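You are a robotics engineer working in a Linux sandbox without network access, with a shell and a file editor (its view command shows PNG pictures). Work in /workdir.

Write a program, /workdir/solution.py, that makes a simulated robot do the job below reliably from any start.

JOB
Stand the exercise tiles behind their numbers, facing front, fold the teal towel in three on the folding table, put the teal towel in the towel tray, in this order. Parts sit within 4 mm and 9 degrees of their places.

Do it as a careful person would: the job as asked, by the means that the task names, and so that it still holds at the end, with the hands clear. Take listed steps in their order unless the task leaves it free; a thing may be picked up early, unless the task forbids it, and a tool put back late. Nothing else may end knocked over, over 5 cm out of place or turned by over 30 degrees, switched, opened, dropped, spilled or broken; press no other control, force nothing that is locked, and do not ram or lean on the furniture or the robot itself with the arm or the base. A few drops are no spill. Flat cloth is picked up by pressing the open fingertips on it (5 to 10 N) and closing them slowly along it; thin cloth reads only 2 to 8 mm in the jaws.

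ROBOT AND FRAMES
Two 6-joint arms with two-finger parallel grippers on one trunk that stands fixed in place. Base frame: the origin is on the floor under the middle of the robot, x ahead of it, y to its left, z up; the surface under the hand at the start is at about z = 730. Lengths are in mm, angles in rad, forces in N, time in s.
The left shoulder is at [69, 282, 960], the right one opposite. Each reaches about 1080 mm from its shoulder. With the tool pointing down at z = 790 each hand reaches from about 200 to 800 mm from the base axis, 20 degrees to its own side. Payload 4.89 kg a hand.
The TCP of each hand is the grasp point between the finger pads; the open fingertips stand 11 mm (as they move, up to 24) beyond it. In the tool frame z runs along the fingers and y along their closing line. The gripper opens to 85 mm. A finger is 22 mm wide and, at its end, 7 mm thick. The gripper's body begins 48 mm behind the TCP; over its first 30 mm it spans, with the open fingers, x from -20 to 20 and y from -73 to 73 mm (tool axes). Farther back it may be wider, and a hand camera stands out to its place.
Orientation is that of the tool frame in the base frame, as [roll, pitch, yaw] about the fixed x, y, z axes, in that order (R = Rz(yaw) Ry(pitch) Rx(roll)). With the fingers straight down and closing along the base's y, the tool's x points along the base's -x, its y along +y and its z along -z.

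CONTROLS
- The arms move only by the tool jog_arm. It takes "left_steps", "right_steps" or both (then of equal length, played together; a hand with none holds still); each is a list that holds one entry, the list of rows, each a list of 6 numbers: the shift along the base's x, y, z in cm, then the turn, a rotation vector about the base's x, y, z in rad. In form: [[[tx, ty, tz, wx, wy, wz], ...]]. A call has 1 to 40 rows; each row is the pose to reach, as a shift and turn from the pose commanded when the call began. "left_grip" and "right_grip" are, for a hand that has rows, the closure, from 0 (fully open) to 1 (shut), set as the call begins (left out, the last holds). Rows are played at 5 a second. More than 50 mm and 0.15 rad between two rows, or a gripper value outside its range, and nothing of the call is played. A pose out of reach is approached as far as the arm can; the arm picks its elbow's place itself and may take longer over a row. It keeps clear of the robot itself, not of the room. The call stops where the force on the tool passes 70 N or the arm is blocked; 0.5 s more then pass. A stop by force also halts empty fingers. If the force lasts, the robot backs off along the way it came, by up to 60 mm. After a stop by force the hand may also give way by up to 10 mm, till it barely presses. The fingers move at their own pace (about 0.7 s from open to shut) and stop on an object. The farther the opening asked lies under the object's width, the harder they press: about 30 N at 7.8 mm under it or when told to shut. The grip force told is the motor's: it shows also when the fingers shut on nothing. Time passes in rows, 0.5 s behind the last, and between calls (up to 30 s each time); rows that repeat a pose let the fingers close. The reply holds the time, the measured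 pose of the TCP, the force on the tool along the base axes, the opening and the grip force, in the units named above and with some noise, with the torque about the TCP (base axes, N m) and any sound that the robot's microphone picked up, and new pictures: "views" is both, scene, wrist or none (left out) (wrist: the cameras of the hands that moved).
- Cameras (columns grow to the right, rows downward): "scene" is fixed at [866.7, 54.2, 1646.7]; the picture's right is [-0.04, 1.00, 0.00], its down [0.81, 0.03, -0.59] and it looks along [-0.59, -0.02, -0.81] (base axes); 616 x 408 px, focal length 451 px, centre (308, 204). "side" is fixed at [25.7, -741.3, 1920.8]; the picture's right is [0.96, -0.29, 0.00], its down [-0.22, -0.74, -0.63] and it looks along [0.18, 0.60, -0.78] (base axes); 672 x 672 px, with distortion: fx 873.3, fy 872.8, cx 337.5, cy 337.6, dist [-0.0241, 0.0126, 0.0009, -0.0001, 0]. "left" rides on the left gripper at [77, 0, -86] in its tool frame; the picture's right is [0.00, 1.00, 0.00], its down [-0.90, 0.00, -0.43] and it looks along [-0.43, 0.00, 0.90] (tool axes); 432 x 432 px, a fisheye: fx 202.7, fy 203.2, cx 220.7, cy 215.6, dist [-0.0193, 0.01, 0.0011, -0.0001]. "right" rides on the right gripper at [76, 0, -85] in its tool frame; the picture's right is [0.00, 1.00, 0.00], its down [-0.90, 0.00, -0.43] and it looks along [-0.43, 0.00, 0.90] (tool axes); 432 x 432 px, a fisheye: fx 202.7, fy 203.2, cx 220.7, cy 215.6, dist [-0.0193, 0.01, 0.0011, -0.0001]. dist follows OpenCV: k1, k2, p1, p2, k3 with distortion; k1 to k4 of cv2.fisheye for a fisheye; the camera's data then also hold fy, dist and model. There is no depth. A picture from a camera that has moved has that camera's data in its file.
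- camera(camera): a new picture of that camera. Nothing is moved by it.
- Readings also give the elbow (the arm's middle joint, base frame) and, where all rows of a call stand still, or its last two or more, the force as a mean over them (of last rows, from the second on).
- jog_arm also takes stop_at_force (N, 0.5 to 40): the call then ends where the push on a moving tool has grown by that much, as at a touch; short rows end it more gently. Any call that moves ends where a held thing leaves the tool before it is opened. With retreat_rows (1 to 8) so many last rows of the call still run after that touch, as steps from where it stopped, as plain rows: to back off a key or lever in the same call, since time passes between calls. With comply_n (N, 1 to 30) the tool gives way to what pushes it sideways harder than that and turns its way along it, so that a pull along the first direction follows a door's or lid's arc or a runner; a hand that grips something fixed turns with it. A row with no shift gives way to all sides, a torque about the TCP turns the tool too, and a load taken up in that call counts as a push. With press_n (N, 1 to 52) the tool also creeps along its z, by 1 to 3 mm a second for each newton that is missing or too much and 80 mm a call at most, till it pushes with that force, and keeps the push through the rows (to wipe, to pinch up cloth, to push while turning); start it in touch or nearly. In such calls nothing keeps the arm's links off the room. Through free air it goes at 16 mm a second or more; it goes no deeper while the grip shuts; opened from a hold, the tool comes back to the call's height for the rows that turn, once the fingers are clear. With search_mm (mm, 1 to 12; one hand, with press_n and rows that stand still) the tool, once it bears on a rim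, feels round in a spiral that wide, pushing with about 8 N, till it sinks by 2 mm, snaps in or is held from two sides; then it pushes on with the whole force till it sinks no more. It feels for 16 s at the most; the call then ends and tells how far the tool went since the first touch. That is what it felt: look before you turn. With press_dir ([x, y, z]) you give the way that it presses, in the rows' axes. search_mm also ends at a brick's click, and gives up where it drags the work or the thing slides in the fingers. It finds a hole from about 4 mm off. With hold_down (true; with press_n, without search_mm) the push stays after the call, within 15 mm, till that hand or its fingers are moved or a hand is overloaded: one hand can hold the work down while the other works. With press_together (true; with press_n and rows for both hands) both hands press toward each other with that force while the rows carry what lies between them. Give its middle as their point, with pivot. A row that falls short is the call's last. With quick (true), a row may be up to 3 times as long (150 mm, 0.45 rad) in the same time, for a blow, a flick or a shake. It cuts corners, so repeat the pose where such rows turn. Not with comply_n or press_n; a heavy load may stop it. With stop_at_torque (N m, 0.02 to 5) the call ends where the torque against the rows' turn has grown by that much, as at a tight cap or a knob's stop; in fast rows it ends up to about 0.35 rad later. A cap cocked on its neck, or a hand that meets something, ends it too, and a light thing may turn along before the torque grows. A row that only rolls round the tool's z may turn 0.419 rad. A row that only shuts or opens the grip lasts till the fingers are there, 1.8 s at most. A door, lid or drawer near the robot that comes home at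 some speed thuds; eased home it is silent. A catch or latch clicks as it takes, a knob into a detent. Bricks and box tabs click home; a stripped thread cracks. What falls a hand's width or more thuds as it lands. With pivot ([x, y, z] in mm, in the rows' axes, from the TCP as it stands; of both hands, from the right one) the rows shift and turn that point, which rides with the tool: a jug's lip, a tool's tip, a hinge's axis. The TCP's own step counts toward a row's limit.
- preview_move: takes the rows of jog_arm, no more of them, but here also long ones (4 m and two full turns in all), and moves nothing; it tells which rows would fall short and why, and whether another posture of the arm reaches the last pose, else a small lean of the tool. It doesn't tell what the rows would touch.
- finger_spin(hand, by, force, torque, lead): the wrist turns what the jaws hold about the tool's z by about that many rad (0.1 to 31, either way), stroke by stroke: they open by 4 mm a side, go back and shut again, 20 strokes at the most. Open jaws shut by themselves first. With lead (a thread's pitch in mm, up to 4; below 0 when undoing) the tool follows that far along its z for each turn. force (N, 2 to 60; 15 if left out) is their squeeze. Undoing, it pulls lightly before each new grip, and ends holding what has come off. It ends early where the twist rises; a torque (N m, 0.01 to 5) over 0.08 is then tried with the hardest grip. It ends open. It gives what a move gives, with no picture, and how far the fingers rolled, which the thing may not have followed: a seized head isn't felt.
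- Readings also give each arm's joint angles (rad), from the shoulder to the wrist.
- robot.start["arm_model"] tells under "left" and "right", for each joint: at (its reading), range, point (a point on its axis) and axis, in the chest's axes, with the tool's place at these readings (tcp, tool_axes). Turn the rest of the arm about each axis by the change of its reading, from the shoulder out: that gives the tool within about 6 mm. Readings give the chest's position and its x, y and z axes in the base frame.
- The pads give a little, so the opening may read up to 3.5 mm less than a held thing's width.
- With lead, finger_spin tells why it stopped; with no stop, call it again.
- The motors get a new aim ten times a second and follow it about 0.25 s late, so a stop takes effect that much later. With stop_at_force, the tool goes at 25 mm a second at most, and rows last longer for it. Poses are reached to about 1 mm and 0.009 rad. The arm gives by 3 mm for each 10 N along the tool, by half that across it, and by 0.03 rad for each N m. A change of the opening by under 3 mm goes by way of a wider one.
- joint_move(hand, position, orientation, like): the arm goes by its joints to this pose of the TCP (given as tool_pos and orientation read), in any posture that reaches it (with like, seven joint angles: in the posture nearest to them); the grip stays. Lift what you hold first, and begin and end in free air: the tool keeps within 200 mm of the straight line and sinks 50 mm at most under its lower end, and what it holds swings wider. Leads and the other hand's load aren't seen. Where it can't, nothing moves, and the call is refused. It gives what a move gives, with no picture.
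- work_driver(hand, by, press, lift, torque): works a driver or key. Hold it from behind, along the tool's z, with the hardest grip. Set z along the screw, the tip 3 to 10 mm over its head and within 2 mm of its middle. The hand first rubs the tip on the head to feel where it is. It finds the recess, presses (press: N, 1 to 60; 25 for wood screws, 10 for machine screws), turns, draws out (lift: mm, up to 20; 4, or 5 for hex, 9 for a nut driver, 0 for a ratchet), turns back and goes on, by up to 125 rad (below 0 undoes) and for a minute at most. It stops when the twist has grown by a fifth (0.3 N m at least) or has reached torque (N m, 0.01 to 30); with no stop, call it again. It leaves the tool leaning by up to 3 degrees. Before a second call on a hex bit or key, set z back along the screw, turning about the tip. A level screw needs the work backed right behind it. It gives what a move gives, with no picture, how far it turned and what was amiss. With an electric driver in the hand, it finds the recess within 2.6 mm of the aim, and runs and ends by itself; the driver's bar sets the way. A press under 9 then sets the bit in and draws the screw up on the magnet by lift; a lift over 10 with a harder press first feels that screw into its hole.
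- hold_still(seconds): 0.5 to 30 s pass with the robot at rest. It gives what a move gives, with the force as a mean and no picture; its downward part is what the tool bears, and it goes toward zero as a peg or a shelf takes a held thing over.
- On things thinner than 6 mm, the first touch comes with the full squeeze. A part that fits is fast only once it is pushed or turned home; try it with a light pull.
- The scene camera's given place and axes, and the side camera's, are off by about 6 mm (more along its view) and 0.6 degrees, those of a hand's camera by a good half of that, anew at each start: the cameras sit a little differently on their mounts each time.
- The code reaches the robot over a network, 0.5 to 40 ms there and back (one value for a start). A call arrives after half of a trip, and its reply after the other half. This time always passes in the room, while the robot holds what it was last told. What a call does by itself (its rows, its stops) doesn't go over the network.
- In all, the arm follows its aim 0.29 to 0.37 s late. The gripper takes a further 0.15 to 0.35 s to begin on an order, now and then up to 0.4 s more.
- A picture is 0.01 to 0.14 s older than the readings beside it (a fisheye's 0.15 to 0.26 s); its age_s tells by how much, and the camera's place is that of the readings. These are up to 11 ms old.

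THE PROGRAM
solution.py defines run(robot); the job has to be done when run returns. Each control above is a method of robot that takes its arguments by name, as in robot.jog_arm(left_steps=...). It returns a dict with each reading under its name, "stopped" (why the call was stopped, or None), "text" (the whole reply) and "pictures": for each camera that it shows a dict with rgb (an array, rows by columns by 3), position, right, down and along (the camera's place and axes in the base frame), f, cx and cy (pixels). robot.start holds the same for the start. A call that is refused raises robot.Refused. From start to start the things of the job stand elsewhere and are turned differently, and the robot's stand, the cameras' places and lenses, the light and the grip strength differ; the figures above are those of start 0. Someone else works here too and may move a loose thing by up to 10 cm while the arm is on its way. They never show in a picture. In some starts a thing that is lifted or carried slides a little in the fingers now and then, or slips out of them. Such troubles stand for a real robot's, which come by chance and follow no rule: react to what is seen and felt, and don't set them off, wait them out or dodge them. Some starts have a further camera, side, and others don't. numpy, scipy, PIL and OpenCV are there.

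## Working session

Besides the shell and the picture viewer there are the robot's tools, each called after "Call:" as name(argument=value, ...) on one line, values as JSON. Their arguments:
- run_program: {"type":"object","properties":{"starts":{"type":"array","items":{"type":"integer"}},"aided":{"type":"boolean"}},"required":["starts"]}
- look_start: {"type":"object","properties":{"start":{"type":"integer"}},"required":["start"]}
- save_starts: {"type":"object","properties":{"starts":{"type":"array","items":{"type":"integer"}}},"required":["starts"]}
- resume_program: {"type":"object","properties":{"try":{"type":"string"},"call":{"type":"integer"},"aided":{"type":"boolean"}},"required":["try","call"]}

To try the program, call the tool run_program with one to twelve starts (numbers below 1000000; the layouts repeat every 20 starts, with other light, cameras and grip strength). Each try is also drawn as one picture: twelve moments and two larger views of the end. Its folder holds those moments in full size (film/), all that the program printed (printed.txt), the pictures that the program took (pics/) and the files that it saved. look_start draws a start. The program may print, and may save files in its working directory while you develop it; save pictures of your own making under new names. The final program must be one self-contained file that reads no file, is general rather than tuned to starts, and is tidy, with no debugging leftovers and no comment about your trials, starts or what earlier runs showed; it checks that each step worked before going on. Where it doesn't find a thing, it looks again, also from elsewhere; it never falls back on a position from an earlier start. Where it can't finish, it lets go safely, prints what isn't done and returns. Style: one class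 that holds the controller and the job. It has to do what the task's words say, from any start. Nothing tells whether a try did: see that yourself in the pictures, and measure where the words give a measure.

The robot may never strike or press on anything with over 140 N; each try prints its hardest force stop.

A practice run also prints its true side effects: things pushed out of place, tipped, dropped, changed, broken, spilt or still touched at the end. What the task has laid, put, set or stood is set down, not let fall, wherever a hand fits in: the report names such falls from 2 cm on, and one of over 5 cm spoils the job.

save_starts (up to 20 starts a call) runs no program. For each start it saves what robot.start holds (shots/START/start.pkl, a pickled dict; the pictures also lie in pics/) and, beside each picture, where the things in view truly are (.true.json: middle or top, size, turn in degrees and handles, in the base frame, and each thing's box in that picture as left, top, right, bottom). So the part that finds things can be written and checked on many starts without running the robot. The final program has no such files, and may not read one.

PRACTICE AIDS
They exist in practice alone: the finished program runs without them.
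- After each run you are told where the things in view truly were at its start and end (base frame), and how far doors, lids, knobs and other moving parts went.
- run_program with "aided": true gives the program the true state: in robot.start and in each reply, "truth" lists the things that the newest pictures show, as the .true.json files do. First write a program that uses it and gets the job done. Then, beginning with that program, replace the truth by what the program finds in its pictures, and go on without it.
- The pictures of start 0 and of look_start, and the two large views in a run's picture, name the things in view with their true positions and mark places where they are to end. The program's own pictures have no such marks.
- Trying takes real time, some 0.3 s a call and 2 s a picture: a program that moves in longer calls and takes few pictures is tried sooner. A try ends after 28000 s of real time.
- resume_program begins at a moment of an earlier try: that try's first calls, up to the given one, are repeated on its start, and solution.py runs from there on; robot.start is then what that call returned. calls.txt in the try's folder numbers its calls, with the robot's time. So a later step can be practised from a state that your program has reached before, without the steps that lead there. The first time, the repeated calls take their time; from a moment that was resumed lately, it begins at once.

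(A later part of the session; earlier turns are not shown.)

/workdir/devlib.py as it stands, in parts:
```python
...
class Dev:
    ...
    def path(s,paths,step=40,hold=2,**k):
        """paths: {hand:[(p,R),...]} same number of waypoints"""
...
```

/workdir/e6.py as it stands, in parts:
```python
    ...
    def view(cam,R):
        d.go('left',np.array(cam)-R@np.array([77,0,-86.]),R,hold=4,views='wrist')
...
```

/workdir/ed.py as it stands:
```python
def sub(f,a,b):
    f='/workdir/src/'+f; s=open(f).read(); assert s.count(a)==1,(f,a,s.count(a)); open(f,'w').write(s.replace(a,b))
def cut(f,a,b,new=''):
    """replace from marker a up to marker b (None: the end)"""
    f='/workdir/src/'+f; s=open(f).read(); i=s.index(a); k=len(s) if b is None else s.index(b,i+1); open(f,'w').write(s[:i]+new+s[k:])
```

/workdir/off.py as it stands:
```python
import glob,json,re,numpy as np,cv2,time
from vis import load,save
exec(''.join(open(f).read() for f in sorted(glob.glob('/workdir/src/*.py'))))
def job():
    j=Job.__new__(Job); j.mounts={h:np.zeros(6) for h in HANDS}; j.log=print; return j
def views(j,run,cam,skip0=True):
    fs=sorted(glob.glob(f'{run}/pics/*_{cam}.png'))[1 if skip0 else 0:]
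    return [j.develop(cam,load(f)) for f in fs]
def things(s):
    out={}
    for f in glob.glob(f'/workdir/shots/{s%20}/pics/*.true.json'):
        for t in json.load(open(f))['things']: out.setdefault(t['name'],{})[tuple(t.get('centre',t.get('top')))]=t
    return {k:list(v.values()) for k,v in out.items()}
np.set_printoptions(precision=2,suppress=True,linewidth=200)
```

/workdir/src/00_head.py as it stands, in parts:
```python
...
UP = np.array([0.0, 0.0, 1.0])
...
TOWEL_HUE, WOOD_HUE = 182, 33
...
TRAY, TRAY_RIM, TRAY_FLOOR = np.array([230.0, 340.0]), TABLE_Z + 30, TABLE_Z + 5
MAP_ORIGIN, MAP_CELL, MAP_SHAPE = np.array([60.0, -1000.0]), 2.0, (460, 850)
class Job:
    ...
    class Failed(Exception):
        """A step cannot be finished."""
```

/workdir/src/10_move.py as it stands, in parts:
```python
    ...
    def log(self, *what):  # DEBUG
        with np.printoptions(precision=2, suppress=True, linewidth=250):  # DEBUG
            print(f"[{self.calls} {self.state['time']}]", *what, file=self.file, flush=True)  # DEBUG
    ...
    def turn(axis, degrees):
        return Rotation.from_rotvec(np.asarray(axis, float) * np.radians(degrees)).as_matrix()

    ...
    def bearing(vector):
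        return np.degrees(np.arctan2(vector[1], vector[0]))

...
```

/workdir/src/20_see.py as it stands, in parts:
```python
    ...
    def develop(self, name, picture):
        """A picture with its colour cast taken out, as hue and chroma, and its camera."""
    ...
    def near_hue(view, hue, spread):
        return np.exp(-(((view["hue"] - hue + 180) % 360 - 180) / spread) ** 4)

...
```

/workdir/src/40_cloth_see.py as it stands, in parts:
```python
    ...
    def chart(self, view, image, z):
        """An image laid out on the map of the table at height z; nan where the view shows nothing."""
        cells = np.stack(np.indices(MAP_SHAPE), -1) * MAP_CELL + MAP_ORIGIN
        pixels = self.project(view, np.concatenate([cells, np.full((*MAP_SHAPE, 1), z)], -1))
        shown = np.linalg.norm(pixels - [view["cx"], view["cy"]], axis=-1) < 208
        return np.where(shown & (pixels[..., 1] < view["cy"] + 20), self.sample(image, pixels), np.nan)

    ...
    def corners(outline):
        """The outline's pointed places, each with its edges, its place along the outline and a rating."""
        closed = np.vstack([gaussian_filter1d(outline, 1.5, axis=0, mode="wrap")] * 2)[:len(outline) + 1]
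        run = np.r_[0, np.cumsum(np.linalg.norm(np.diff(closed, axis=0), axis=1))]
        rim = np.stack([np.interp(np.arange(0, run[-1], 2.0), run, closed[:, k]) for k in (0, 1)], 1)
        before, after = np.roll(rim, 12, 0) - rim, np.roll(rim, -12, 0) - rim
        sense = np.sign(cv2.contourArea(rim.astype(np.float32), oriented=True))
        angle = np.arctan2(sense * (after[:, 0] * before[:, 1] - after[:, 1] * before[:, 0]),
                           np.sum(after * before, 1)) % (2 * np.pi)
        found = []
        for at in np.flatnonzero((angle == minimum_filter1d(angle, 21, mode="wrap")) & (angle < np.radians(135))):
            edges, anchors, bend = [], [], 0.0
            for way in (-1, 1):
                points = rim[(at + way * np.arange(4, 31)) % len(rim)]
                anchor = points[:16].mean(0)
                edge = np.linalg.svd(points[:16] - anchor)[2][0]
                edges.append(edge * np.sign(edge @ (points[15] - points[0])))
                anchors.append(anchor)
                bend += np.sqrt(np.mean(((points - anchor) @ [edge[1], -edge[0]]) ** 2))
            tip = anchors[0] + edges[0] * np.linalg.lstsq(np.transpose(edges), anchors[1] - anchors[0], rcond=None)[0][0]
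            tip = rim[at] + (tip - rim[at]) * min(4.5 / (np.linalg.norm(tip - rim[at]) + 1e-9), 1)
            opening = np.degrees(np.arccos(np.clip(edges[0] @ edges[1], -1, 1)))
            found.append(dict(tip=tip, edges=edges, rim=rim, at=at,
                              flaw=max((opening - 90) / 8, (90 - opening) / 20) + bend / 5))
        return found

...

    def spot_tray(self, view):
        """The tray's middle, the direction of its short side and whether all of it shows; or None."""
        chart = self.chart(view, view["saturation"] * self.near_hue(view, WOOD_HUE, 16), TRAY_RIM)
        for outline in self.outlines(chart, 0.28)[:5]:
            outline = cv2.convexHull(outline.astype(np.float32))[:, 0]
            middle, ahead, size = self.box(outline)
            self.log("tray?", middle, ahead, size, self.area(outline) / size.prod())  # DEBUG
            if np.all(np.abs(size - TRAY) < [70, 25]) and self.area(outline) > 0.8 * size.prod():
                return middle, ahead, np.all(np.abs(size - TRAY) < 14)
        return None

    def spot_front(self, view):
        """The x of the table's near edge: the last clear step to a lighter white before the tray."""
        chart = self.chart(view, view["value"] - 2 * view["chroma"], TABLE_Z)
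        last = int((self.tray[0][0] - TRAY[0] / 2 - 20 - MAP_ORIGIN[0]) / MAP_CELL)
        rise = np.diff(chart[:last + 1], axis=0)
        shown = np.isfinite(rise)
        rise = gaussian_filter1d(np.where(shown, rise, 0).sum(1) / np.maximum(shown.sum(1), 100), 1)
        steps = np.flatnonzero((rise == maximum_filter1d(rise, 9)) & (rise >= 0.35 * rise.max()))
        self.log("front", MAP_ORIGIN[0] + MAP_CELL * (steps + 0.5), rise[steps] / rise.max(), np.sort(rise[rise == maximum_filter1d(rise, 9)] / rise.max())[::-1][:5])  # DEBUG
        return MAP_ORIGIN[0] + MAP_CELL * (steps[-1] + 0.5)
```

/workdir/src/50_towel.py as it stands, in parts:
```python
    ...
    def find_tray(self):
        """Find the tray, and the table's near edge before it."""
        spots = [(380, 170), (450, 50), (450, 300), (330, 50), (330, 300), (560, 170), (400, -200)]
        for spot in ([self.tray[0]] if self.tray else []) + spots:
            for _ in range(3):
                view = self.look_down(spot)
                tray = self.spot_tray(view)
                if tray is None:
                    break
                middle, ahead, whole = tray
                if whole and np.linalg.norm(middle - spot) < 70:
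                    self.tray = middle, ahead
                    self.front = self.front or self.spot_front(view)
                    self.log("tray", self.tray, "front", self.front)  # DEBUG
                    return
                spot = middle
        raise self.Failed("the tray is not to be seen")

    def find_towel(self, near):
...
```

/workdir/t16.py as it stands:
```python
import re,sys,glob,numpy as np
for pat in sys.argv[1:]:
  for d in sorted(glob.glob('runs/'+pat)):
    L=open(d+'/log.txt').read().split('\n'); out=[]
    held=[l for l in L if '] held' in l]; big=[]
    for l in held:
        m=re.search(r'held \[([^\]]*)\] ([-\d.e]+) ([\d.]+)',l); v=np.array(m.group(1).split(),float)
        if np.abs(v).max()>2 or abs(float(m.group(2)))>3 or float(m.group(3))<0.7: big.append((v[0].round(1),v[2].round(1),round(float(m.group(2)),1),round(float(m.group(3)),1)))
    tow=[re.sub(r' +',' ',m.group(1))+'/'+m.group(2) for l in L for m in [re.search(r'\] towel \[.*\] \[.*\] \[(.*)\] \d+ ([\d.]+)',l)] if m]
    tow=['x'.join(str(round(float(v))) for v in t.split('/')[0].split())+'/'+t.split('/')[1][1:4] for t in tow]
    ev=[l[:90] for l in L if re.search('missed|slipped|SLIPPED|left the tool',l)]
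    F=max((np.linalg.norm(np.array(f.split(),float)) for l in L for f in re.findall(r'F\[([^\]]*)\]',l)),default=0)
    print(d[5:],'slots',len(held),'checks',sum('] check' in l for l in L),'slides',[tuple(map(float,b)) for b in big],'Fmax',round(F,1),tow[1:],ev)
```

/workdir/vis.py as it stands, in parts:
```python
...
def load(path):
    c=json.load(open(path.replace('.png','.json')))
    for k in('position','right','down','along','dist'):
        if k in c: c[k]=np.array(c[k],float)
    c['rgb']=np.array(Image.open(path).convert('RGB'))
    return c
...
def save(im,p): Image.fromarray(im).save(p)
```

Call:
run_program(starts=[510,531,542,564,594,617,620,646])

```text
start 510: the program ran to its end; ended at 492 s after 261 calls; force stops 0; side effects: none; picture: runs/039_start510/film.png
truly, at the start (base frame, mm): exercise stand middle [528.0, -19.0, 743.0], turned -87.0 degrees; exercise tile middle [644.0, 59.0, 777.0], turned -93.0 degrees; exercise tile middle [639.0, -47.0, 777.0], turned -93.0 degrees; exercise tile middle [654.0, 271.0, 777.0], turned -93.0 degrees; exercise tile middle [641.0, 6.0, 777.0], turned -93.0 degrees; exercise tile middle [651.0, 218.0, 777.0], turned -93.0 degrees; exercise tile middle [646.0, 112.0, 777.0], turned -93.0 degrees; exercise tile middle [649.0, 165.0, 777.0], turned -93.0 degrees; teal towel middle [351.0, -251.0, 750.0], its own corners [[349.0, -277.0, 733.0], [418.0, -353.0, 737.0], [436.0, -131.0, 743.0], [172.0, -191.0, 733.0]], 33% lying open; folding table top [585.0, -395.0, 730.0], turned -90.0 degrees; towel tray top [345.0, 125.0, 735.0], turned -90.0 degrees; tile holder middle [642.0, 112.0, 743.0], turned -93.0 degrees; towel tray middle [345.0, 125.0, 745.0], turned -90.0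 degrees; thumb nut middle [529.0, 405.0, 737.0], turned -90.0 degrees; thumb nut middle [583.0, 405.0, 737.0], turned -90.0 degrees; thumb nut middle [475.0, 405.0, 737.0], turned -90.0 degrees
truly, at the end (base frame, mm): exercise stand middle [528.0, -20.0, 743.0], turned -87.0 degrees; exercise tile middle [523.0, 138.0, 777.0], turned -87.0 degrees; exercise tile middle [526.0, 85.0, 777.0], turned -87.0 degrees; exercise tile middle [529.0, 32.0, 777.0], turned -87.0 degrees; exercise tile middle [532.0, -21.0, 777.0], turned -87.0 degrees; exercise tile middle [536.0, -74.0, 777.0], turned -87.0 degrees; exercise tile middle [538.0, -127.0, 777.0], turned -86.0 degrees; exercise tile middle [541.0, -180.0, 777.0], turned -87.0 degrees; teal towel middle [351.0, 133.0, 744.0], its own corners [[290.0, -11.0, 744.0], [288.0, 279.0, 747.0], [431.0, 275.0, 748.0], [427.0, -15.0, 747.0]], 34% lying open; folding table top [585.0, -395.0, 730.0], turned -90.0 degrees; towel tray top [345.0, 125.0, 735.0], turned -90.0 degrees; keeper strip middle [600.0, 560.0, 746.0], turned -90.0 degrees; keeper strip middle [600.0, 512.0, 746.0], turned -90.0 degrees; thumb nut middle [475.0, 405.0, 737.0], turned -90.0 degrees; side rail middle [600.0, 605.0, 747.0], turned -90.0 degrees; keeper strip middle [600.0, 464.0, 746.0], turned -90.0 degrees
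The job is done.

start 531: the program ran to its end; ended at 470 s after 253 calls; force stops 0; side effects: none; picture: runs/039_start531/film.png
truly, at the start (base frame, mm): exercise stand middle [539.0, -2.0, 743.0], turned -98.0 degrees; exercise tile middle [651.0, 33.0, 777.0], turned -94.0 degrees; exercise tile middle [643.0, -73.0, 777.0], turned -94.0 degrees; exercise tile middle [666.0, 244.0, 777.0], turned -94.0 degrees; exercise tile middle [647.0, -20.0, 777.0], turned -94.0 degrees; exercise tile middle [662.0, 191.0, 777.0], turned -94.0 degrees; exercise tile middle [655.0, 85.0, 777.0], turned -94.0 degrees; exercise tile middle [658.0, 138.0, 777.0], turned -94.0 degrees; teal towel middle [351.0, -251.0, 750.0], its own corners [[349.0, -277.0, 733.0], [418.0, -352.0, 737.0], [436.0, -131.0, 743.0], [172.0, -191.0, 733.0]], 33% lying open; folding table top [585.0, -395.0, 730.0], turned -90.0 degrees; towel tray top [345.0, 125.0, 735.0], turned -90.0 degrees; tile holder middle [651.0, 86.0, 743.0], turned -94.0 degrees; purple shorts middle [827.0, -379.0, 768.0], its own corners (two of the hem, then the upper outer ends) [[782.0, -367.0, 736.0], [788.0, -498.0, 736.0], [892.0, -499.0, 741.0], [921.0, -351.0, 737.0]], the middle of its top edge [845.0, -455.0, 736.0], 18% lying open; wash basket middle [836.0, -250.0, 772.0], turned -91.0 degrees; thumb nut middle [637.0, 405.0, 737.0], turned -90.0 degrees; press cap middle [688.0, 405.0, 738.0], turned -90.0 degrees
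truly, at the end (base frame, mm): exercise stand middle [539.0, -2.0, 743.0], turned -98.0 degrees; exercise tile middle [565.0, 154.0, 777.0], turned -98.0 degrees; exercise tile middle [557.0, 102.0, 777.0], turned -98.0 degrees; exercise tile middle [550.0, 50.0, 777.0], turned -98.0 degrees; exercise tile middle [542.0, -2.0, 777.0], turned -98.0 degrees; exercise tile middle [534.0, -55.0, 777.0], turned -98.0 degrees; exercise tile middle [527.0, -108.0, 777.0], turned -98.0 degrees; exercise tile middle [519.0, -160.0, 777.0], turned -98.0 degrees; teal towel middle [345.0, 131.0, 745.0], its own corners [[289.0, -17.0, 744.0], [280.0, 273.0, 747.0], [424.0, 270.0, 750.0], [417.0, -22.0, 752.0]], 33% lying open; folding table top [585.0, -395.0, 730.0], turned -90.0 degrees; towel tray top [345.0, 125.0, 735.0], turned -90.0 degrees; keeper strip middle [600.0, 560.0, 746.0], turned -90.0 degrees; keeper strip middle [600.0, 512.0, 746.0], turned -90.0 degrees; thumb nut middle [475.0, 405.0, 737.0], turned -90.0 degrees; side rail middle [600.0, 605.0, 747.0], turned -90.0 degrees; keeper strip middle [600.0, 464.0, 746.0], turned -90.0 degrees
The job is done.

start 542: the program ran to its end; ended at 473 s after 261 calls; force stops 0; side effects: none; picture: runs/039_start542/film.png
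truly, at the start (base frame, mm): exercise stand middle [592.0, 14.0, 743.0], turned -93.0 degrees; exercise tile middle [684.0, 15.0, 777.0], turned -90.0 degrees; exercise tile middle [684.0, -91.0, 777.0], turned -90.0 degrees; exercise tile middle [684.0, 227.0, 777.0], turned -90.0 degrees; exercise tile middle [684.0, -38.0, 777.0], turned -90.0 degrees; exercise tile middle [684.0, 174.0, 777.0], turned -90.0 degrees; exercise tile middle [684.0, 68.0, 777.0], turned -90.0 degrees; exercise tile middle [684.0, 121.0, 777.0], turned -90.0 degrees; teal towel middle [401.0, -301.0, 750.0], its own corners [[399.0, -327.0, 733.0], [468.0, -402.0, 737.0], [486.0, -181.0, 743.0], [222.0, -241.0, 733.0]], 33% lying open; folding table top [635.0, -445.0, 730.0], turned -90.0 degrees; towel tray top [395.0, 75.0, 735.0], turned -90.0 degrees; tile holder middle [680.0, 68.0, 743.0], turned -90.0 degrees; thumb nut middle [579.0, 355.0, 737.0], turned -90.0 degrees; wash basket middle [869.0, -350.0, 772.0], turned -95.0 degrees; thumb nut middle [633.0, 355.0, 737.0], turned -90.0 degrees; thumb nut middle [525.0, 355.0, 737.0], turned -90.0 degrees
truly, at the end (base frame, mm): exercise stand middle [592.0, 13.0, 743.0], turned -93.0 degrees; exercise tile middle [606.0, 172.0, 777.0], turned -94.0 degrees; exercise tile middle [603.0, 118.0, 777.0], turned -93.0 degrees; exercise tile middle [599.0, 65.0, 777.0], turned -93.0 degrees; exercise tile middle [597.0, 12.0, 777.0], turned -93.0 degrees; exercise tile middle [594.0, -41.0, 777.0], turned -93.0 degrees; exercise tile middle [591.0, -93.0, 777.0], turned -94.0 degrees; exercise tile middle [587.0, -146.0, 777.0], turned -93.0 degrees; teal towel middle [397.0, 86.0, 745.0], its own corners [[339.0, -54.0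, 760.0], [335.0, 229.0, 748.0], [478.0, 229.0, 745.0], [476.0, -61.0, 740.0]], 35% lying open; folding table top [635.0, -445.0, 730.0], turned -90.0 degrees; towel tray top [395.0, 75.0, 735.0], turned -90.0 degrees; side rail middle [650.0, 555.0, 747.0], turned -90.0 degrees; keeper strip middle [650.0, 510.0, 746.0], turned -90.0 degrees; side rail middle [650.0, 605.0, 747.0], turned -90.0 degrees; thumb nut middle [525.0, 355.0, 737.0], turned -90.0 degrees; keeper strip middle [650.0, 462.0, 746.0], turned -90.0 degrees
The job is done.

start 564: the program ran to its end; ended at 444 s after 251 calls; force stops 0; side effects: none; picture: runs/039_start564/film.png
truly, at the start (base frame, mm): exercise stand middle [510.0, 55.0, 743.0], turned -88.0 degrees; exercise tile middle [613.0, 21.0, 777.0], turned -91.0 degrees; exercise tile middle [611.0, -85.0, 777.0], turned -91.0 degrees; exercise tile middle [618.0, 233.0, 777.0], turned -91.0 degrees; exercise tile middle [612.0, -32.0, 777.0], turned -91.0 degrees; exercise tile middle [617.0, 180.0, 777.0], turned -91.0 degrees; exercise tile middle [615.0, 74.0, 777.0], turned -91.0 degrees; exercise tile middle [616.0, 127.0, 777.0], turned -91.0 degrees; teal towel middle [351.0, -301.0, 750.0], its own corners [[349.0, -327.0, 733.0], [418.0, -402.0, 737.0], [436.0, -181.0, 743.0], [172.0, -241.0, 733.0]], 33% lying open; folding table top [585.0, -445.0, 730.0], turned -90.0 degrees; towel tray top [345.0, 75.0, 735.0], turned -90.0 degrees; tile holder middle [611.0, 74.0, 743.0], turned -91.0 degrees; purple shorts middle [790.0, -457.0, 768.0], its own corners (two of the hem, then the upper outer ends) [[745.0, -444.0, 736.0], [747.0, -574.0, 736.0], [851.0, -579.0, 741.0], [885.0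, -433.0, 737.0]], the middle of its top edge [806.0, -534.0, 736.0], 18% lying open; wash basket middle [804.0, -328.0, 772.0], turned -93.0 degrees; towel tray middle [345.0, 75.0, 745.0], turned -90.0 degrees; thumb nut middle [637.0, 355.0, 737.0], turned -90.0 degrees
truly, at the end (base frame, mm): exercise stand middle [510.0, 54.0, 743.0], turned -88.0 degrees; exercise tile middle [508.0, 212.0, 777.0], turned -88.0 degrees; exercise tile middle [510.0, 159.0, 777.0], turned -88.0 degrees; exercise tile middle [512.0, 106.0, 777.0], turned -88.0 degrees; exercise tile middle [515.0, 53.0, 777.0], turned -88.0 degrees; exercise tile middle [515.0, 0.0, 777.0], turned -88.0 degrees; exercise tile middle [518.0, -52.0, 777.0], turned -88.0 degrees; exercise tile middle [520.0, -106.0, 777.0], turned -88.0 degrees; teal towel middle [349.0, 86.0, 744.0], its own corners [[283.0, -56.0, 746.0], [286.0, 229.0, 746.0], [427.0, 229.0, 750.0], [422.0, -62.0, 740.0]], 35% lying open; folding table top [585.0, -445.0, 730.0], turned -90.0 degrees; towel tray top [345.0, 75.0, 735.0], turned -90.0 degrees; side rail middle [600.0, 555.0, 747.0], turned -90.0 degrees; keeper strip middle [600.0, 510.0, 746.0], turned -90.0 degrees; side rail middle [600.0, 605.0, 747.0], turned -90.0 degrees; keeper strip middle [600.0, 462.0, 746.0], turned -90.0 degrees; strip rest middle [600.0, 462.0, 736.0], turned -90.0 degrees
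The job is done.

start 594: the program ran to its end; ended at 474 s after 257 calls; force stops 0; side effects: none; picture: runs/039_start594/film.png
truly, at the start (base frame, mm): exercise stand middle [517.0, 223.0, 743.0], turned -92.0 degrees; exercise tile middle [619.0, 195.0, 777.0], turned -87.0 degrees; exercise tile middle [624.0, 89.0, 777.0], turned -87.0 degrees; exercise tile middle [608.0, 406.0, 777.0], turned -87.0 degrees; exercise tile middle [621.0, 142.0, 777.0], turned -87.0 degrees; exercise tile middle [611.0, 353.0, 777.0], turned -87.0 degrees; exercise tile middle [616.0, 248.0, 777.0], turned -87.0 degrees; exercise tile middle [613.0, 300.0, 777.0], turned -87.0 degrees; teal towel middle [351.0, -101.0, 750.0], its own corners [[349.0, -127.0, 733.0], [418.0, -203.0, 737.0], [436.0, 19.0, 743.0], [172.0, -41.0, 733.0]], 33% lying open; folding table top [585.0, -245.0, 730.0], turned -90.0 degrees; towel tray top [345.0, 275.0, 735.0], turned -90.0 degrees; thumb nut middle [583.0, 555.0, 737.0], turned -90.0 degrees; thumb nut middle [637.0, 555.0, 737.0], turned -90.0 degrees; thumb nut middle [529.0, 555.0, 737.0], turned -90.0 degrees; keeper strip middle [600.0, 614.0, 746.0], turned -90.0 degrees; press cap middle [688.0, 555.0, 738.0], turned -90.0 degrees
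truly, at the end (base frame, mm): exercise stand middle [517.0, 223.0, 743.0], turned -92.0 degrees; exercise tile middle [526.0, 381.0, 777.0], turned -92.0 degrees; exercise tile middle [524.0, 328.0, 777.0], turned -92.0 degrees; exercise tile middle [523.0, 275.0, 777.0], turned -92.0 degrees; exercise tile middle [521.0, 222.0, 777.0], turned -92.0 degrees; exercise tile middle [519.0, 170.0, 777.0], turned -92.0 degrees; exercise tile middle [517.0, 116.0, 777.0], turned -92.0 degrees; exercise tile middle [516.0, 63.0, 777.0], turned -92.0 degrees; teal towel middle [347.0, 275.0, 744.0], its own corners [[282.0, 132.0, 745.0], [283.0, 420.0, 744.0], [424.0, 420.0, 749.0], [425.0, 129.0, 749.0]], 34% lying open; folding table top [585.0, -245.0, 730.0], turned -90.0 degrees; towel tray top [345.0, 275.0, 735.0], turned -90.0 degrees; thumb nut middle [475.0, 555.0, 737.0], turned -90.0 degrees; thumb nut middle [529.0, 555.0, 737.0], turned -90.0 degrees; thumb nut middle [583.0, 555.0, 737.0], turned -90.0 degrees; keeper strip middle [600.0, 614.0, 746.0], turned -90.0 degrees; stopwatch middle [601.0, -630.0, 739.0], turned -82.0 degrees
The job is done.

start 617: the program ran to its end; ended at 443 s after 243 calls; force stops 0; side effects: none; picture: runs/039_start617/film.png
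truly, at the start (base frame, mm): exercise stand middle [574.0, 24.0, 743.0], turned -89.0 degrees; exercise tile middle [656.0, -19.0, 777.0], turned -91.0 degrees; exercise tile middle [654.0, -125.0, 777.0], turned -91.0 degrees; exercise tile middle [659.0, 193.0, 777.0], turned -91.0 degrees; exercise tile middle [655.0, -72.0, 777.0], turned -91.0 degrees; exercise tile middle [658.0, 140.0, 777.0], turned -91.0 degrees; exercise tile middle [657.0, 34.0, 777.0], turned -91.0 degrees; exercise tile middle [657.0, 87.0, 777.0], turned -91.0 degrees; teal towel middle [401.0, -301.0, 750.0], its own corners [[399.0, -327.0, 733.0], [468.0, -403.0, 737.0], [486.0, -181.0, 743.0], [222.0, -241.0, 733.0]], 33% lying open; folding table top [635.0, -445.0, 730.0], turned -90.0 degrees; towel tray top [395.0, 75.0, 735.0], turned -90.0 degrees; tile holder middle [653.0, 34.0, 743.0], turned -91.0 degrees; towel tray middle [395.0, 75.0, 745.0], turned -90.0 degrees; purple shorts middle [832.0, -477.0, 768.0], its own corners (two of the hem, then the upper outer ends) [[787.0, -464.0, 736.0], [788.0, -595.0, 736.0], [892.0, -600.0, 741.0], [927.0, -453.0, 737.0]], the middle of its top edge [847.0, -554.0, 736.0], 18% lying open; thumb nut middle [633.0, 355.0, 737.0], turned -90.0 degrees; thumb nut middle [687.0, 355.0, 737.0], turned -90.0 degrees
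truly, at the end (base frame, mm): exercise stand middle [574.0, 24.0, 743.0], turned -89.0 degrees; exercise tile middle [575.0, 182.0, 777.0], turned -89.0 degrees; exercise tile middle [575.0, 130.0, 777.0], turned -89.0 degrees; exercise tile middle [576.0, 76.0, 777.0], turned -89.0 degrees; exercise tile middle [578.0, 24.0, 777.0], turned -89.0 degrees; exercise tile middle [580.0, -29.0, 777.0], turned -89.0 degrees; exercise tile middle [580.0, -82.0, 777.0], turned -89.0 degrees; exercise tile middle [581.0, -135.0, 777.0], turned -89.0 degrees; teal towel middle [399.0, 82.0, 744.0], its own corners [[336.0, -57.0, 754.0], [339.0, 228.0, 746.0], [480.0, 224.0, 750.0], [473.0, -67.0, 745.0]], 34% lying open; folding table top [635.0, -445.0, 730.0], turned -90.0 degrees; towel tray top [395.0, 75.0, 735.0], turned -90.0 degrees; side rail middle [650.0, 555.0, 747.0], turned -90.0 degrees; keeper strip middle [650.0, 510.0, 746.0], turned -90.0 degrees; side rail middle [650.0, 605.0, 747.0], turned -90.0 degrees; thumb nut middle [525.0, 355.0, 737.0], turned -90.0 degrees; keeper strip middle [650.0, 462.0, 746.0], turned -90.0 degrees
The job is done.

start 620: the program ran to its end; ended at 489 s after 276 calls; force stops 0; side effects: none; picture: runs/039_start620/film.png
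truly, at the start (base frame, mm): exercise stand middle [517.0, 91.0, 743.0], turned -92.0 degrees; exercise tile middle [605.0, 93.0, 777.0], turned -92.0 degrees; exercise tile middle [601.0, -13.0, 777.0], turned -92.0 degrees; exercise tile middle [612.0, 305.0, 777.0], turned -92.0 degrees; exercise tile middle [603.0, 40.0, 777.0], turned -92.0 degrees; exercise tile middle [610.0, 252.0, 777.0], turned -92.0 degrees; exercise tile middle [607.0, 146.0, 777.0], turned -92.0 degrees; exercise tile middle [609.0, 199.0, 777.0], turned -92.0 degrees; teal towel middle [351.0, -201.0, 750.0], its own corners [[349.0, -227.0, 733.0], [418.0, -303.0, 737.0], [436.0, -81.0, 743.0], [172.0, -141.0, 733.0]], 33% lying open; folding table top [585.0, -345.0, 730.0], turned -90.0 degrees; towel tray top [345.0, 175.0, 735.0], turned -90.0 degrees; thumb nut middle [637.0, 455.0, 737.0], turned -90.0 degrees; press cap middle [688.0, 455.0, 738.0], turned -90.0 degrees; thumb nut middle [583.0, 455.0, 737.0], turned -90.0 degrees; press cap middle [736.0, 455.0, 738.0], turned -90.0 degrees; wash basket middle [806.0, -290.0, 772.0], turned -96.0 degrees
truly, at the end (base frame, mm): exercise stand middle [517.0, 90.0, 743.0], turned -92.0 degrees; exercise tile middle [528.0, 249.0, 777.0], turned -92.0 degrees; exercise tile middle [525.0, 196.0, 777.0], turned -92.0 degrees; exercise tile middle [523.0, 142.0, 777.0], turned -92.0 degrees; exercise tile middle [521.0, 90.0, 777.0], turned -93.0 degrees; exercise tile middle [518.0, 37.0, 777.0], turned -93.0 degrees; exercise tile middle [515.0, -16.0, 777.0], turned -92.0 degrees; exercise tile middle [513.0, -69.0, 777.0], turned -92.0 degrees; teal towel middle [552.0, -317.0, 739.0], its own corners [[631.0, -465.0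, 742.0], [631.0, -169.0, 753.0], [488.0, -171.0, 744.0], [488.0, -462.0, 743.0]], 34% lying open; folding table top [585.0, -345.0, 730.0], turned -90.0 degrees; towel tray top [345.0, 175.0, 735.0], turned -90.0 degrees; thumb nut middle [475.0, 455.0, 737.0], turned -90.0 degrees; thumb nut middle [529.0, 455.0, 737.0], turned -90.0 degrees; keeper strip middle [600.0, 562.0, 746.0], turned -90.0 degrees; keeper strip middle [600.0, 514.0, 746.0], turned -90.0 degrees; keeper strip middle [600.0, 610.0, 746.0], turned -90.0 degrees
Stopped: the tray is not to be seen.
Not done: put the towel in the tray.

start 646: the program ran to its end; ended at 444 s after 244 calls; force stops 0; side effects: none; picture: runs/039_start646/film.png
truly, at the start (base frame, mm): exercise stand middle [521.0, 139.0, 743.0], turned -87.0 degrees; exercise tile middle [623.0, 105.0, 777.0], turned -87.0 degrees; exercise tile middle [628.0, 0.0, 777.0], turned -87.0 degrees; exercise tile middle [613.0, 317.0, 777.0], turned -87.0 degrees; exercise tile middle [625.0, 53.0, 777.0], turned -87.0 degrees; exercise tile middle [616.0, 264.0, 777.0], turned -87.0 degrees; exercise tile middle [621.0, 158.0, 777.0], turned -87.0 degrees; exercise tile middle [618.0, 211.0, 777.0], turned -87.0 degrees; teal towel middle [351.0, -201.0, 750.0], its own corners [[349.0, -227.0, 733.0], [418.0, -303.0, 737.0], [436.0, -81.0, 743.0], [172.0, -141.0, 733.0]], 33% lying open; folding table top [585.0, -345.0, 730.0], turned -90.0 degrees; towel tray top [345.0, 175.0, 735.0], turned -90.0 degrees; tile holder middle [617.0, 158.0, 743.0], turned -87.0 degrees; wash basket middle [814.0, -293.0, 772.0], turned -85.0 degrees; purple shorts middle [817.0, -423.0, 768.0], its own corners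 (two of the hem, then the upper outer ends) [[771.0, -416.0, 736.0], [791.0, -545.0, 736.0], [895.0, -535.0, 741.0], [908.0, -385.0, 737.0]], the middle of its top edge [844.0, -496.0, 736.0], 18% lying open; towel tray middle [345.0, 175.0, 745.0], turned -90.0 degrees; thumb nut middle [529.0, 455.0, 737.0], turned -90.0 degrees
truly, at the end (base frame, mm): exercise stand middle [520.0, 139.0, 743.0], turned -87.0 degrees; exercise tile middle [515.0, 297.0, 777.0], turned -87.0 degrees; exercise tile middle [518.0, 244.0, 777.0], turned -87.0 degrees; exercise tile middle [522.0, 192.0, 777.0], turned -87.0 degrees; exercise tile middle [524.0, 139.0, 777.0], turned -87.0 degrees; exercise tile middle [527.0, 86.0, 777.0], turned -87.0 degrees; exercise tile middle [530.0, 33.0, 777.0], turned -87.0 degrees; exercise tile middle [533.0, -20.0, 777.0], turned -87.0 degrees; teal towel middle [349.0, 177.0, 744.0], its own corners [[285.0, 32.0, 743.0], [288.0, 321.0, 747.0], [430.0, 319.0, 751.0], [425.0, 32.0, 760.0]], 34% lying open; folding table top [585.0, -345.0, 730.0], turned -90.0 degrees; towel tray top [345.0, 175.0, 735.0], turned -90.0 degrees; thumb nut middle [475.0, 455.0, 737.0], turned -90.0 degrees; thumb nut middle [529.0, 455.0, 737.0], turned -90.0 degrees; keeper strip middle [600.0, 562.0, 746.0], turned -90.0 degrees; keeper strip middle [600.0, 514.0, 746.0], turned -90.0 degrees; keeper strip middle [600.0, 610.0, 746.0], turned -90.0 degrees
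The job is done.
```

```bash
cd /workdir; grep -E "tray" runs/039_start620/log.txt | cut -c1-140 | head -40; python3 t16.py '039*' | cut -c1-260; ls runs/039_start620/pics/*_left.png | tail -22 | tr '\n' ' '
```

```text
[155 236.4] tray? [356. 175.] [1. 0.] [256. 334.] 0.9526337949101796
[157 238.1] tray? [352. 175.] [1. 0.] [248. 334.] 0.9540518660148334
[159 239.8] tray? [348.31 174.77] [1.   0.01] [242.51 336.81] 0.9668480971147694
[159 239.8] tray (array([348.31, 174.77]), array([1.  , 0.01])) front 191.0
[248 453.6] tray? [354. 175.] [1. 0.] [252. 334.] 0.9579887843360897
[250 455.3] tray? [351. 174.] [1. 0.] [246. 336.] 0.9578252032520326
[252 457.0] tray? [353. 175.] [1. 0.] [250. 334.] 0.9631380181252662
[254 458.6] tray? [394. 174.] [1. 0.] [332. 336.] 0.8724541021227769
[254 458.6] tray? [540. 641.] [1. 0.] [144. 114.] 0.9027777777777778
[254 458.6] tray? [558. 148.] [1. 0.] [ 4. 24.] 1.0
[254 458.6] tray? [470. 224.] [1. 0.] [4. 8.] 1.0
[256 460.9] tray? [359. 173.] [1. 0.] [250. 334.] 0.8850299401197604
[258 463.2] tray? [353. 174.] [1. 0.] [250. 336.] 0.9556904761904762
[260 464.9] tray? [352. 174.] [1. 0.] [248. 336.] 0.9544690860215054
[262 467.2] tray? [389. 175.] [1. 0.] [314. 334.] 0.8122735420877989
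[262 467.2] tray? [572. 657.] [1. 0.] [196.  82.] 0.9761075161772026
[262 467.2] tray? [524.04 599.23] [1.   0.05] [80.1  12.44] 0.8469056807687875
[262 467.2] tray? [589.92 598.79] [1.  0.1] [33.43 16.72] 0.7693806304486753
[262 467.2] tray? [652. 602.] [1. 0.] [4. 4.] 1.0
[264 470.1] tray? [383. 174.] [1. 0.] [314. 336.] 0.8944684561722779
[264 470.1] tray? [516. 645.] [1. 0.] [104. 106.] 0.8666545718432511
[266 473.0] tray? [355. 176.] [1. 0.] [254. 336.] 0.9572087628265289
[268 475.3] tray? [351. 175.] [1. 0.] [246. 334.] 0.9598120831507716
[270 477.0] tray? [355. 174.] [1. 0.] [254. 336.] 0.9590363704536933
[272 479.7] tray? [404. 175.] [1. 0.] [120. 334.] 0.9328842315369261
[272 479.7] tray? [614. 641.] [1. 0.] [216. 114.] 0.7668128654970761
[272 479.7] tray? [493.74 138.03] [ 0.97 -0.24] [ 51.77 186.3 ] 0.7184797286178659
[272 479.7] tray? [527. 143.] [1. 0.] [10. 46.] 0.8695652173913043
[272 479.7] tray? [689. 548.] [1. 0.] [38. 12.] 0.881578947368421
[274 483.4] tray? [403.82 136.01] [ 0.88 -0.48] [219.31 398.88] 0.636870255418594
[274 483.4] tray? [518.88 207.42] [ 0.98 -0.2 ] [ 52.95 185.92] 0.6805752334784435
[274 483.4] tray? [ 609.62 -800.37] [1.   0.03] [ 45.14 120.78] 0.804907470144666
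039_start510 slots 7 checks 7 slides [] Fmax 13.3 ['280x228/.67', '300x313/.88', '312x302/.96', '162x314/.94', '158x302/.96'] []
039_start531 slots 8 checks 7 slides [(-1.8, 0.2, -6.9, 1.0), (1.9, -0.8, 5.6, 1.0)] Fmax 13.5 ['274x237/.67', '295x316/.90', '312x302/.96', '162x312/.95', '154x304/.95'] []
039_start542 slots 8 checks 7 slides [(-1.8, 0.6, -7.5, 1.0), (2.3, 0.0, 6.5, 1.0), (0.4, 3.0, -1.2, 1.0)] Fmax 13.4 ['293x334/.84', '312x304/.96', '158x316/.94', '160x300/.96'] []
039_start564 slots 7 checks 7 slides [] Fmax 14.3 ['293x312/.92', '310x303/.96', '160x312/.95', '158x302/.95'] []
039_start594 slots 8 checks 7 slides [(-1.8, 0.8, -7.5, 0.8), (2.0, -0.5, 6.0, 1.0)] Fmax 13.4 ['293x307/.94', '308x302/.96', '160x304/.96', '156x302/.97'] []
039_start617 slots 7 checks 7 slides [] Fmax 14.7 ['287x321/.89', '312x303/.96', '161x316/.94', '160x302/.95'] []
039_start620 slots 7 checks 7 slides [(0.3, 2.2, -0.6, 1.0), (0.8, 5.8, -2.4, 1.0), (0.7, 3.1, -0.3, 1.0), (1.0, 5.1, -1.0, 1.0)] Fmax 9.5 ['295x311/.91', '326x308/.94', '311x304/.96', '158x308/.96'] []
039_start646 slots 7 checks 7 slides [(0.3, 2.0, -0.6, 1.0)] Fmax 13.4 ['287x312/.91', '310x302/.95', '159x308/.95', '159x303/.95'] []
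runs/039_start620/pics/244_left.png runs/039_start620/pics/249_left.png runs/039_start620/pics/265_left.png runs/039_start620/pics/267_left.png runs/039_start620/pics/269_left.png runs/039_start620/pics/274_left.png runs/039_start620/pics/285_left.png runs/039_start620/pics/287_left.png runs/039_start620/pics/289_left.png runs/039_start620/pics/291_left.png runs/039_start620/pics/293_left.png runs/039_start620/pics/295_left.png runs/039_start620/pics/298_left.png runs/039_start620/pics/300_left.png runs/039_start620/pics/302_left.png runs/039_start620/pics/304_left.png runs/039_start620/pics/306_left.png runs/039_start620/pics/308_left.png runs/039_start620/pics/310_left.png runs/039_start620/pics/312_left.png runs/039_start620/pics/314_left.png runs/039_start620/pics/316_left.png 
```

```bash
cd /workdir; for s in 531 542 594; do grep -E "over slot|held" runs/039_start$s/log.txt | paste - - | awk '{$1="";print}' | cut -c1-170 | grep -E " (-[4-9]\.|[5-9]\.)[0-9]{6}"; done; cat > t30.py <<'EOF'
import glob,sys
def lookfile(run,call):
    L=[l for l in open(run+'/log.txt') if '  look left' in l]
    fs=sorted(glob.glob(run+'/pics/*_left.png'))[1:]
    return [f for l,f in zip(L,fs) if l.startswith(f'[{call} ')][0]
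if __name__=='__main__': print(*[lookfile(sys.argv[1],c) for c in sys.argv[2:]])
EOF
python3 t30.py runs/039_start620 248 254
```

```text
 97.3] over slot 3 stand [ 0.03 0.08 -0. ] 1.0 [59 97.3] held [-1.85 -0. 0.18] -6.905019588485856 1.0 at [551.22 53.39 808.73] []
 114.4] over slot 3 stand [0.03 0.03 0. ] 1.0 [71 114.4] held [ 1.92 -0. -0.84] 5.616057301778299 1.0 at [550.51 49.12 811.04] []
 65.7] over slot 2 stand [ 0.15 -0.14 -0. ] 1.0 [41 65.7] held [-1.78 0. 0.55] -7.468041477528496 1.0 at [604.68 119.83 809.85] []
 83.5] over slot 2 stand [ 0.12 0.34 -0. ] 1.0 [54 83.5] held [2.28 0. 0.01] 6.478546086602357 1.0 at [602.51 117.57 809.87] []
 99.0] over slot 3 stand [ 0.12 0.01 -0. ] 1.0 [59 99.0] held [-1.78 0. 0.79] -7.548046213496582 0.75 at [521.93 277.31 808.62] []
 116.2] over slot 3 stand [ 0.19 0.22 -0. ] 1.0 [71 116.2] held [ 2.04 0. -0.54] 6.013502562884408 1.0 at [523.5 274.2 808.75] []
runs/039_start620/pics/289_left.png runs/039_start620/pics/295_left.png
```

```bash
cd /workdir; python3 - <<'EOF'
from t30 import lookfile
from PIL import Image
W=Image.new('RGB',(1296,864))
for k,(r,c) in enumerate([(531,59),(542,41),(594,59)]):
    W.paste(Image.open(lookfile(f'runs/039_start{r}',c)).crop((166,150,274,258)).resize((432,432),Image.BICUBIC),(432*k,0))
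for k,c in enumerate([248,254,262]):
    W.paste(Image.open(lookfile('runs/039_start620',c)),(432*k,432))
W.save('pics/m.png')
EOF
```

```text
(no output)
```

View /workdir/pics/m.png

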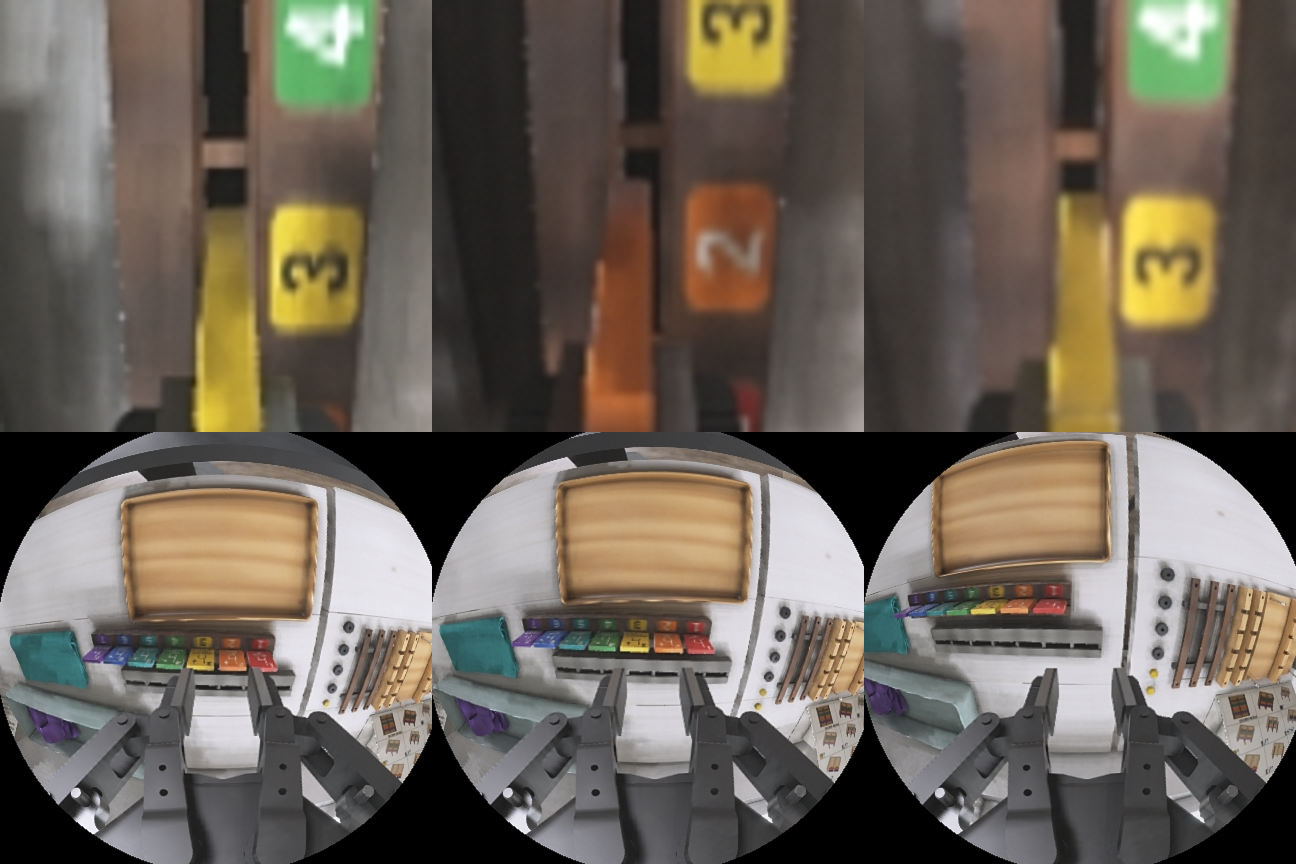

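```bash
cd /workdir; cat > t31.py <<'EOF'
from off import *
from t30 import lookfile
import pickle
from multiprocessing import Pool
def trayviews(run):
    L=open(run+'/log.txt').read().split('\n'); fs=sorted(glob.glob(run+'/pics/*_left.png'))[1:]
    k=-1; mount=np.zeros(6); out=[]; last=-1
    for l in L:
        if '  look left' in l: k+=1
        m=re.search(r'\] stand \[(.*?)\] \[(.*?)\] [\d.]+ \[(.*?)\]',l)
        if m: mount=np.array(m[3].split(),float)/[1,1,1,57,57,57]
        if '] tray?' in l and k!=last and k<len(fs): out.append((fs[k],mount)); last=k
    return out
if __name__=='__main__':
    V=[v for r in sorted(glob.glob('runs/02[3-8]*')+glob.glob('runs/03[459]*')) if glob.glob(r+'/log.txt') for v in trayviews(r)]
    print(len(V)); pickle.dump(V,open('/tmp/trayviews.pkl','wb'))
    j=job(); ims=[]
    for f,m in [v for v in V if 'start620' in v[0]][3:7:3]+[v for v in V if 'start244' in v[0]][-1:]+[v for v in V if '034_start102' in v[0]][-1:]:
        j.mounts['left']=m; v=j.develop('left',load(f)); w=j.near_hue(v,WOOD_HUE,16)
        ims.append(np.vstack([np.nan_to_num(j.chart(v,im*w,TRAY_RIM))[40:270,460:780] for im in (v['saturation'],v['chroma'])]))
    cv2.imwrite('pics/m.png',(np.hstack(ims)*400).clip(0,255))
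EOF
python3 t31.py
```

```text
282[ WARN:0@1.896] global loadsave.cpp:1063 imwrite_ Unsupported depth image for selected encoder is fallbacked to CV_8U.
```

View /workdir/pics/m.png

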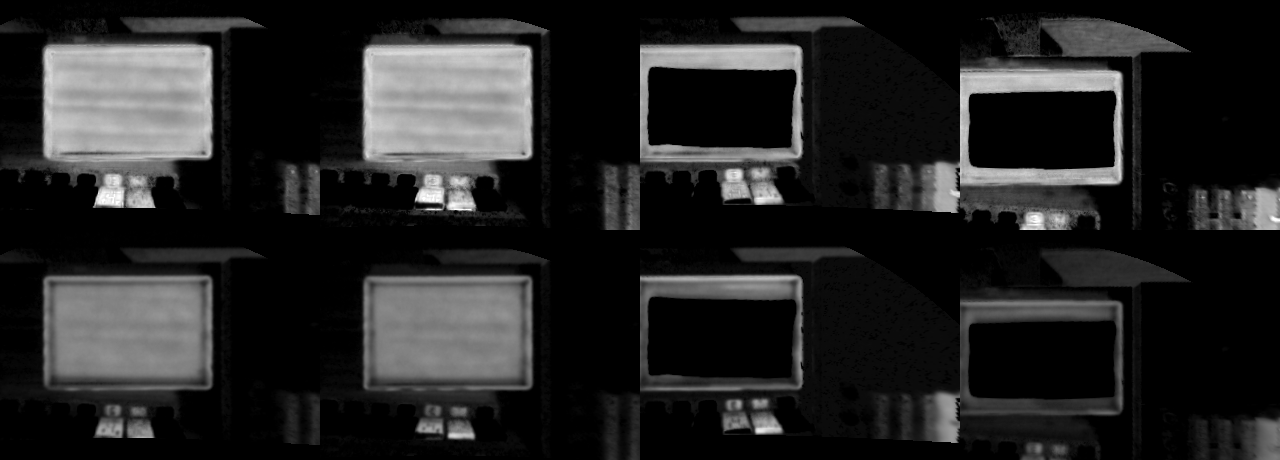

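```bash
cd /workdir; cat > /tmp/ed5.py <<'EOF'
import sys; sys.path.insert(0,'/workdir')
from ed import *
cut('40_cloth_see.py','    def spot_tray(','    def spot_front(','''    def spot_tray(self, view):
        """The tray's middle and the direction of its short side, from where wood ends on all four sides; or None."""
        chart = np.nan_to_num(self.chart(view, view["chroma"] * self.near_hue(view, WOOD_HUE, 16), TRAY_RIM))
        best, score = None, 0.012
        for degrees in range(-24, 25, 2):
            to_map = cv2.getRotationMatrix2D((MAP_SHAPE[1] / 2, MAP_SHAPE[0] / 2), degrees, 1)
            turned, sides = cv2.warpAffine(chart, cv2.invertAffineTransform(to_map), MAP_SHAPE[::-1]), []
            for axis, (half, other_half) in enumerate(itertools.permutations((TRAY / 2 / MAP_CELL).astype(int))):
                rise = uniform_filter1d(gaussian_filter1d(turned, 2, axis, order=1), 2 * other_half, 1 - axis)
                sides += [np.roll(rise, half, axis), -np.roll(rise, -half, axis)]
            match = np.prod(np.clip(sides, 0, None), axis=0) ** 0.25
            _, peak, _, cell = cv2.minMaxLoc(match)
            if peak > score:
                best, score = (MAP_ORIGIN + MAP_CELL * (to_map @ [*cell, 1])[::-1], self.turn(UP, degrees)[:2, 0]), peak
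        self.log("tray?", best, score)  # DEBUG
        self.tray_score = score  # DEBUG
        return best

''')
sub('00_head.py','minimum_filter1d\n','minimum_filter1d, uniform_filter1d\n')
sub('50_towel.py','''                middle, ahead, whole = tray
                if whole and np.linalg.norm(middle - spot) < 70:
                    self.tray = middle, ahead
''','''                if np.linalg.norm(tray[0] - spot) < 70:
                    self.tray = tray
''')
sub('50_towel.py','''                    return
                spot = middle
        raise self.Failed("the tray''','''                    return
                spot = tray[0]
        raise self.Failed("the tray''')
EOF
python3 /tmp/ed5.py; sed -i 's/best, score = None, 0.012/best, score = None, 0.001/' src/40_cloth_see.py; cat > t32.py <<'EOF'
from off import *
import pickle
from multiprocessing import Pool
def one(a):
    f,m=a; j=job(); j.log=lambda *a:None; j.mounts['left']=m
    s=int(re.search(r'start(\d+)',f)[1]); T=things(s)['towel tray'][0]; T=np.array(T.get('top',T.get('centre')))[:2]
    v=j.develop('left',load(f)); t0=time.time(); r=j.spot_tray(v)
    if r is None: return f,np.array([999,999]),0,0,v['position'][:2]-T,0
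    return f,r[0]-T,j.bearing(r[1]),j.tray_score,v['position'][:2]-T,time.time()-t0
if __name__=='__main__':
    R=Pool(4).map(one,pickle.load(open('/tmp/trayviews.pkl','rb')))
    ok=[r for r in R if np.linalg.norm(r[1])<9]
    print(len(ok),len(R),'err',np.percentile([r[1] for r in ok],[0,50,100],axis=0).T,'ang',np.unique(np.round([r[2] for r in ok]),return_counts=True),'score',np.percentile([r[3] for r in ok],[0,2,10,50,100])*100,'t',np.mean([r[5] for r in R]))
    for r in R:
        if np.linalg.norm(r[1])>=9 or r[3]<0.02: print(r[0][5:],r[1],round(r[2]),round(r[3],4),r[4])
EOF
python3 t32.py
```

```text
263 282 err [[-7.  1.  5.]
 [-5. -1.  3.]] ang (array([0.]), array([263])) score [1.59 2.28 2.91 3.67 5.13] t 1.3375905549272578
025_start20/pics/292_left.png [226.22 167.51] -2 0.005 [213.7  -5.3]
025_start20/pics/294_left.png [ 1. -9.] 0 0.0116 [  55.6 -373. ]
025_start22/pics/293_left.png [105.   1.] 0 0.0113 [166.2  95.5]
025_start27/pics/292_left.png [-21.   1.] 0 0.0165 [-114.9   75.1]
025_start27/pics/296_left.png [-1. -9.] 0 0.0141 [ -44.  -422.1]
025_start31/pics/319_left.png [105.   1.] 0 0.0083 [216.6  46.2]
025_start31/pics/321_left.png [-1. -5.] 0 0.0159 [  54.1 -327.9]
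025_start34/pics/366_left.png [ 5. -3.] 0 0.0178 [ 104.8 -225.8]
025_start34/pics/374_left.png [78.95 -0.23] 8 0.0077 [ 214.9 -108.5]
025_start34/pics/376_left.png [ 64.65 -25.77] -10 0.0046 [  59.3 -474.2]
025_start37/pics/322_left.png [78.89  4.34] 4 0.0076 [167.7  92.7]
027_start9/pics/191_left.png [ -5. -53.] 0 0.028 [ 2.6 -0.9]
027_start9/pics/193_left.png [ -3. -53.] 0 0.0273 [  35.  -103.6]
027_start9/pics/217_left.png [ -11. -113.] 0 0.0237 [ -2.6 -56.5]
027_start9/pics/219_left.png [ -11. -113.] 0 0.027 [  35.1 -104.5]
027_start9/pics/221_left.png [  -5. -113.] 0 0.0127 [ 107.4 -225.7]
027_start9/pics/223_left.png [  -8.13 -110.42] -2 0.0137 [107.5  25.5]
027_start9/pics/226_left.png [ -12.27 -114.28] -2 0.0242 [ -16.6 -222.5]
027_start9/pics/228_left.png [ -11. -113.] 0 0.0267 [  -7.8 -115.6]
034_start289/pics/194_left.png [ 1. -3.] 0 0.0173 [ 104.  -222.9]
034_start289/pics/282_left.png [ 1. -3.] 0 0.0174 [ 103.3 -227.1]
034_start289/pics/321_left.png [ 3. -3.] 0 0.0161 [ 103.7 -222.1]
039_start620/pics/314_left.png [115.24  -4.05] -4 0.0108 [214.4  -5.7]
039_start620/pics/316_left.png [  1. -11.] 0 0.0113 [  54.1 -374.1]
```

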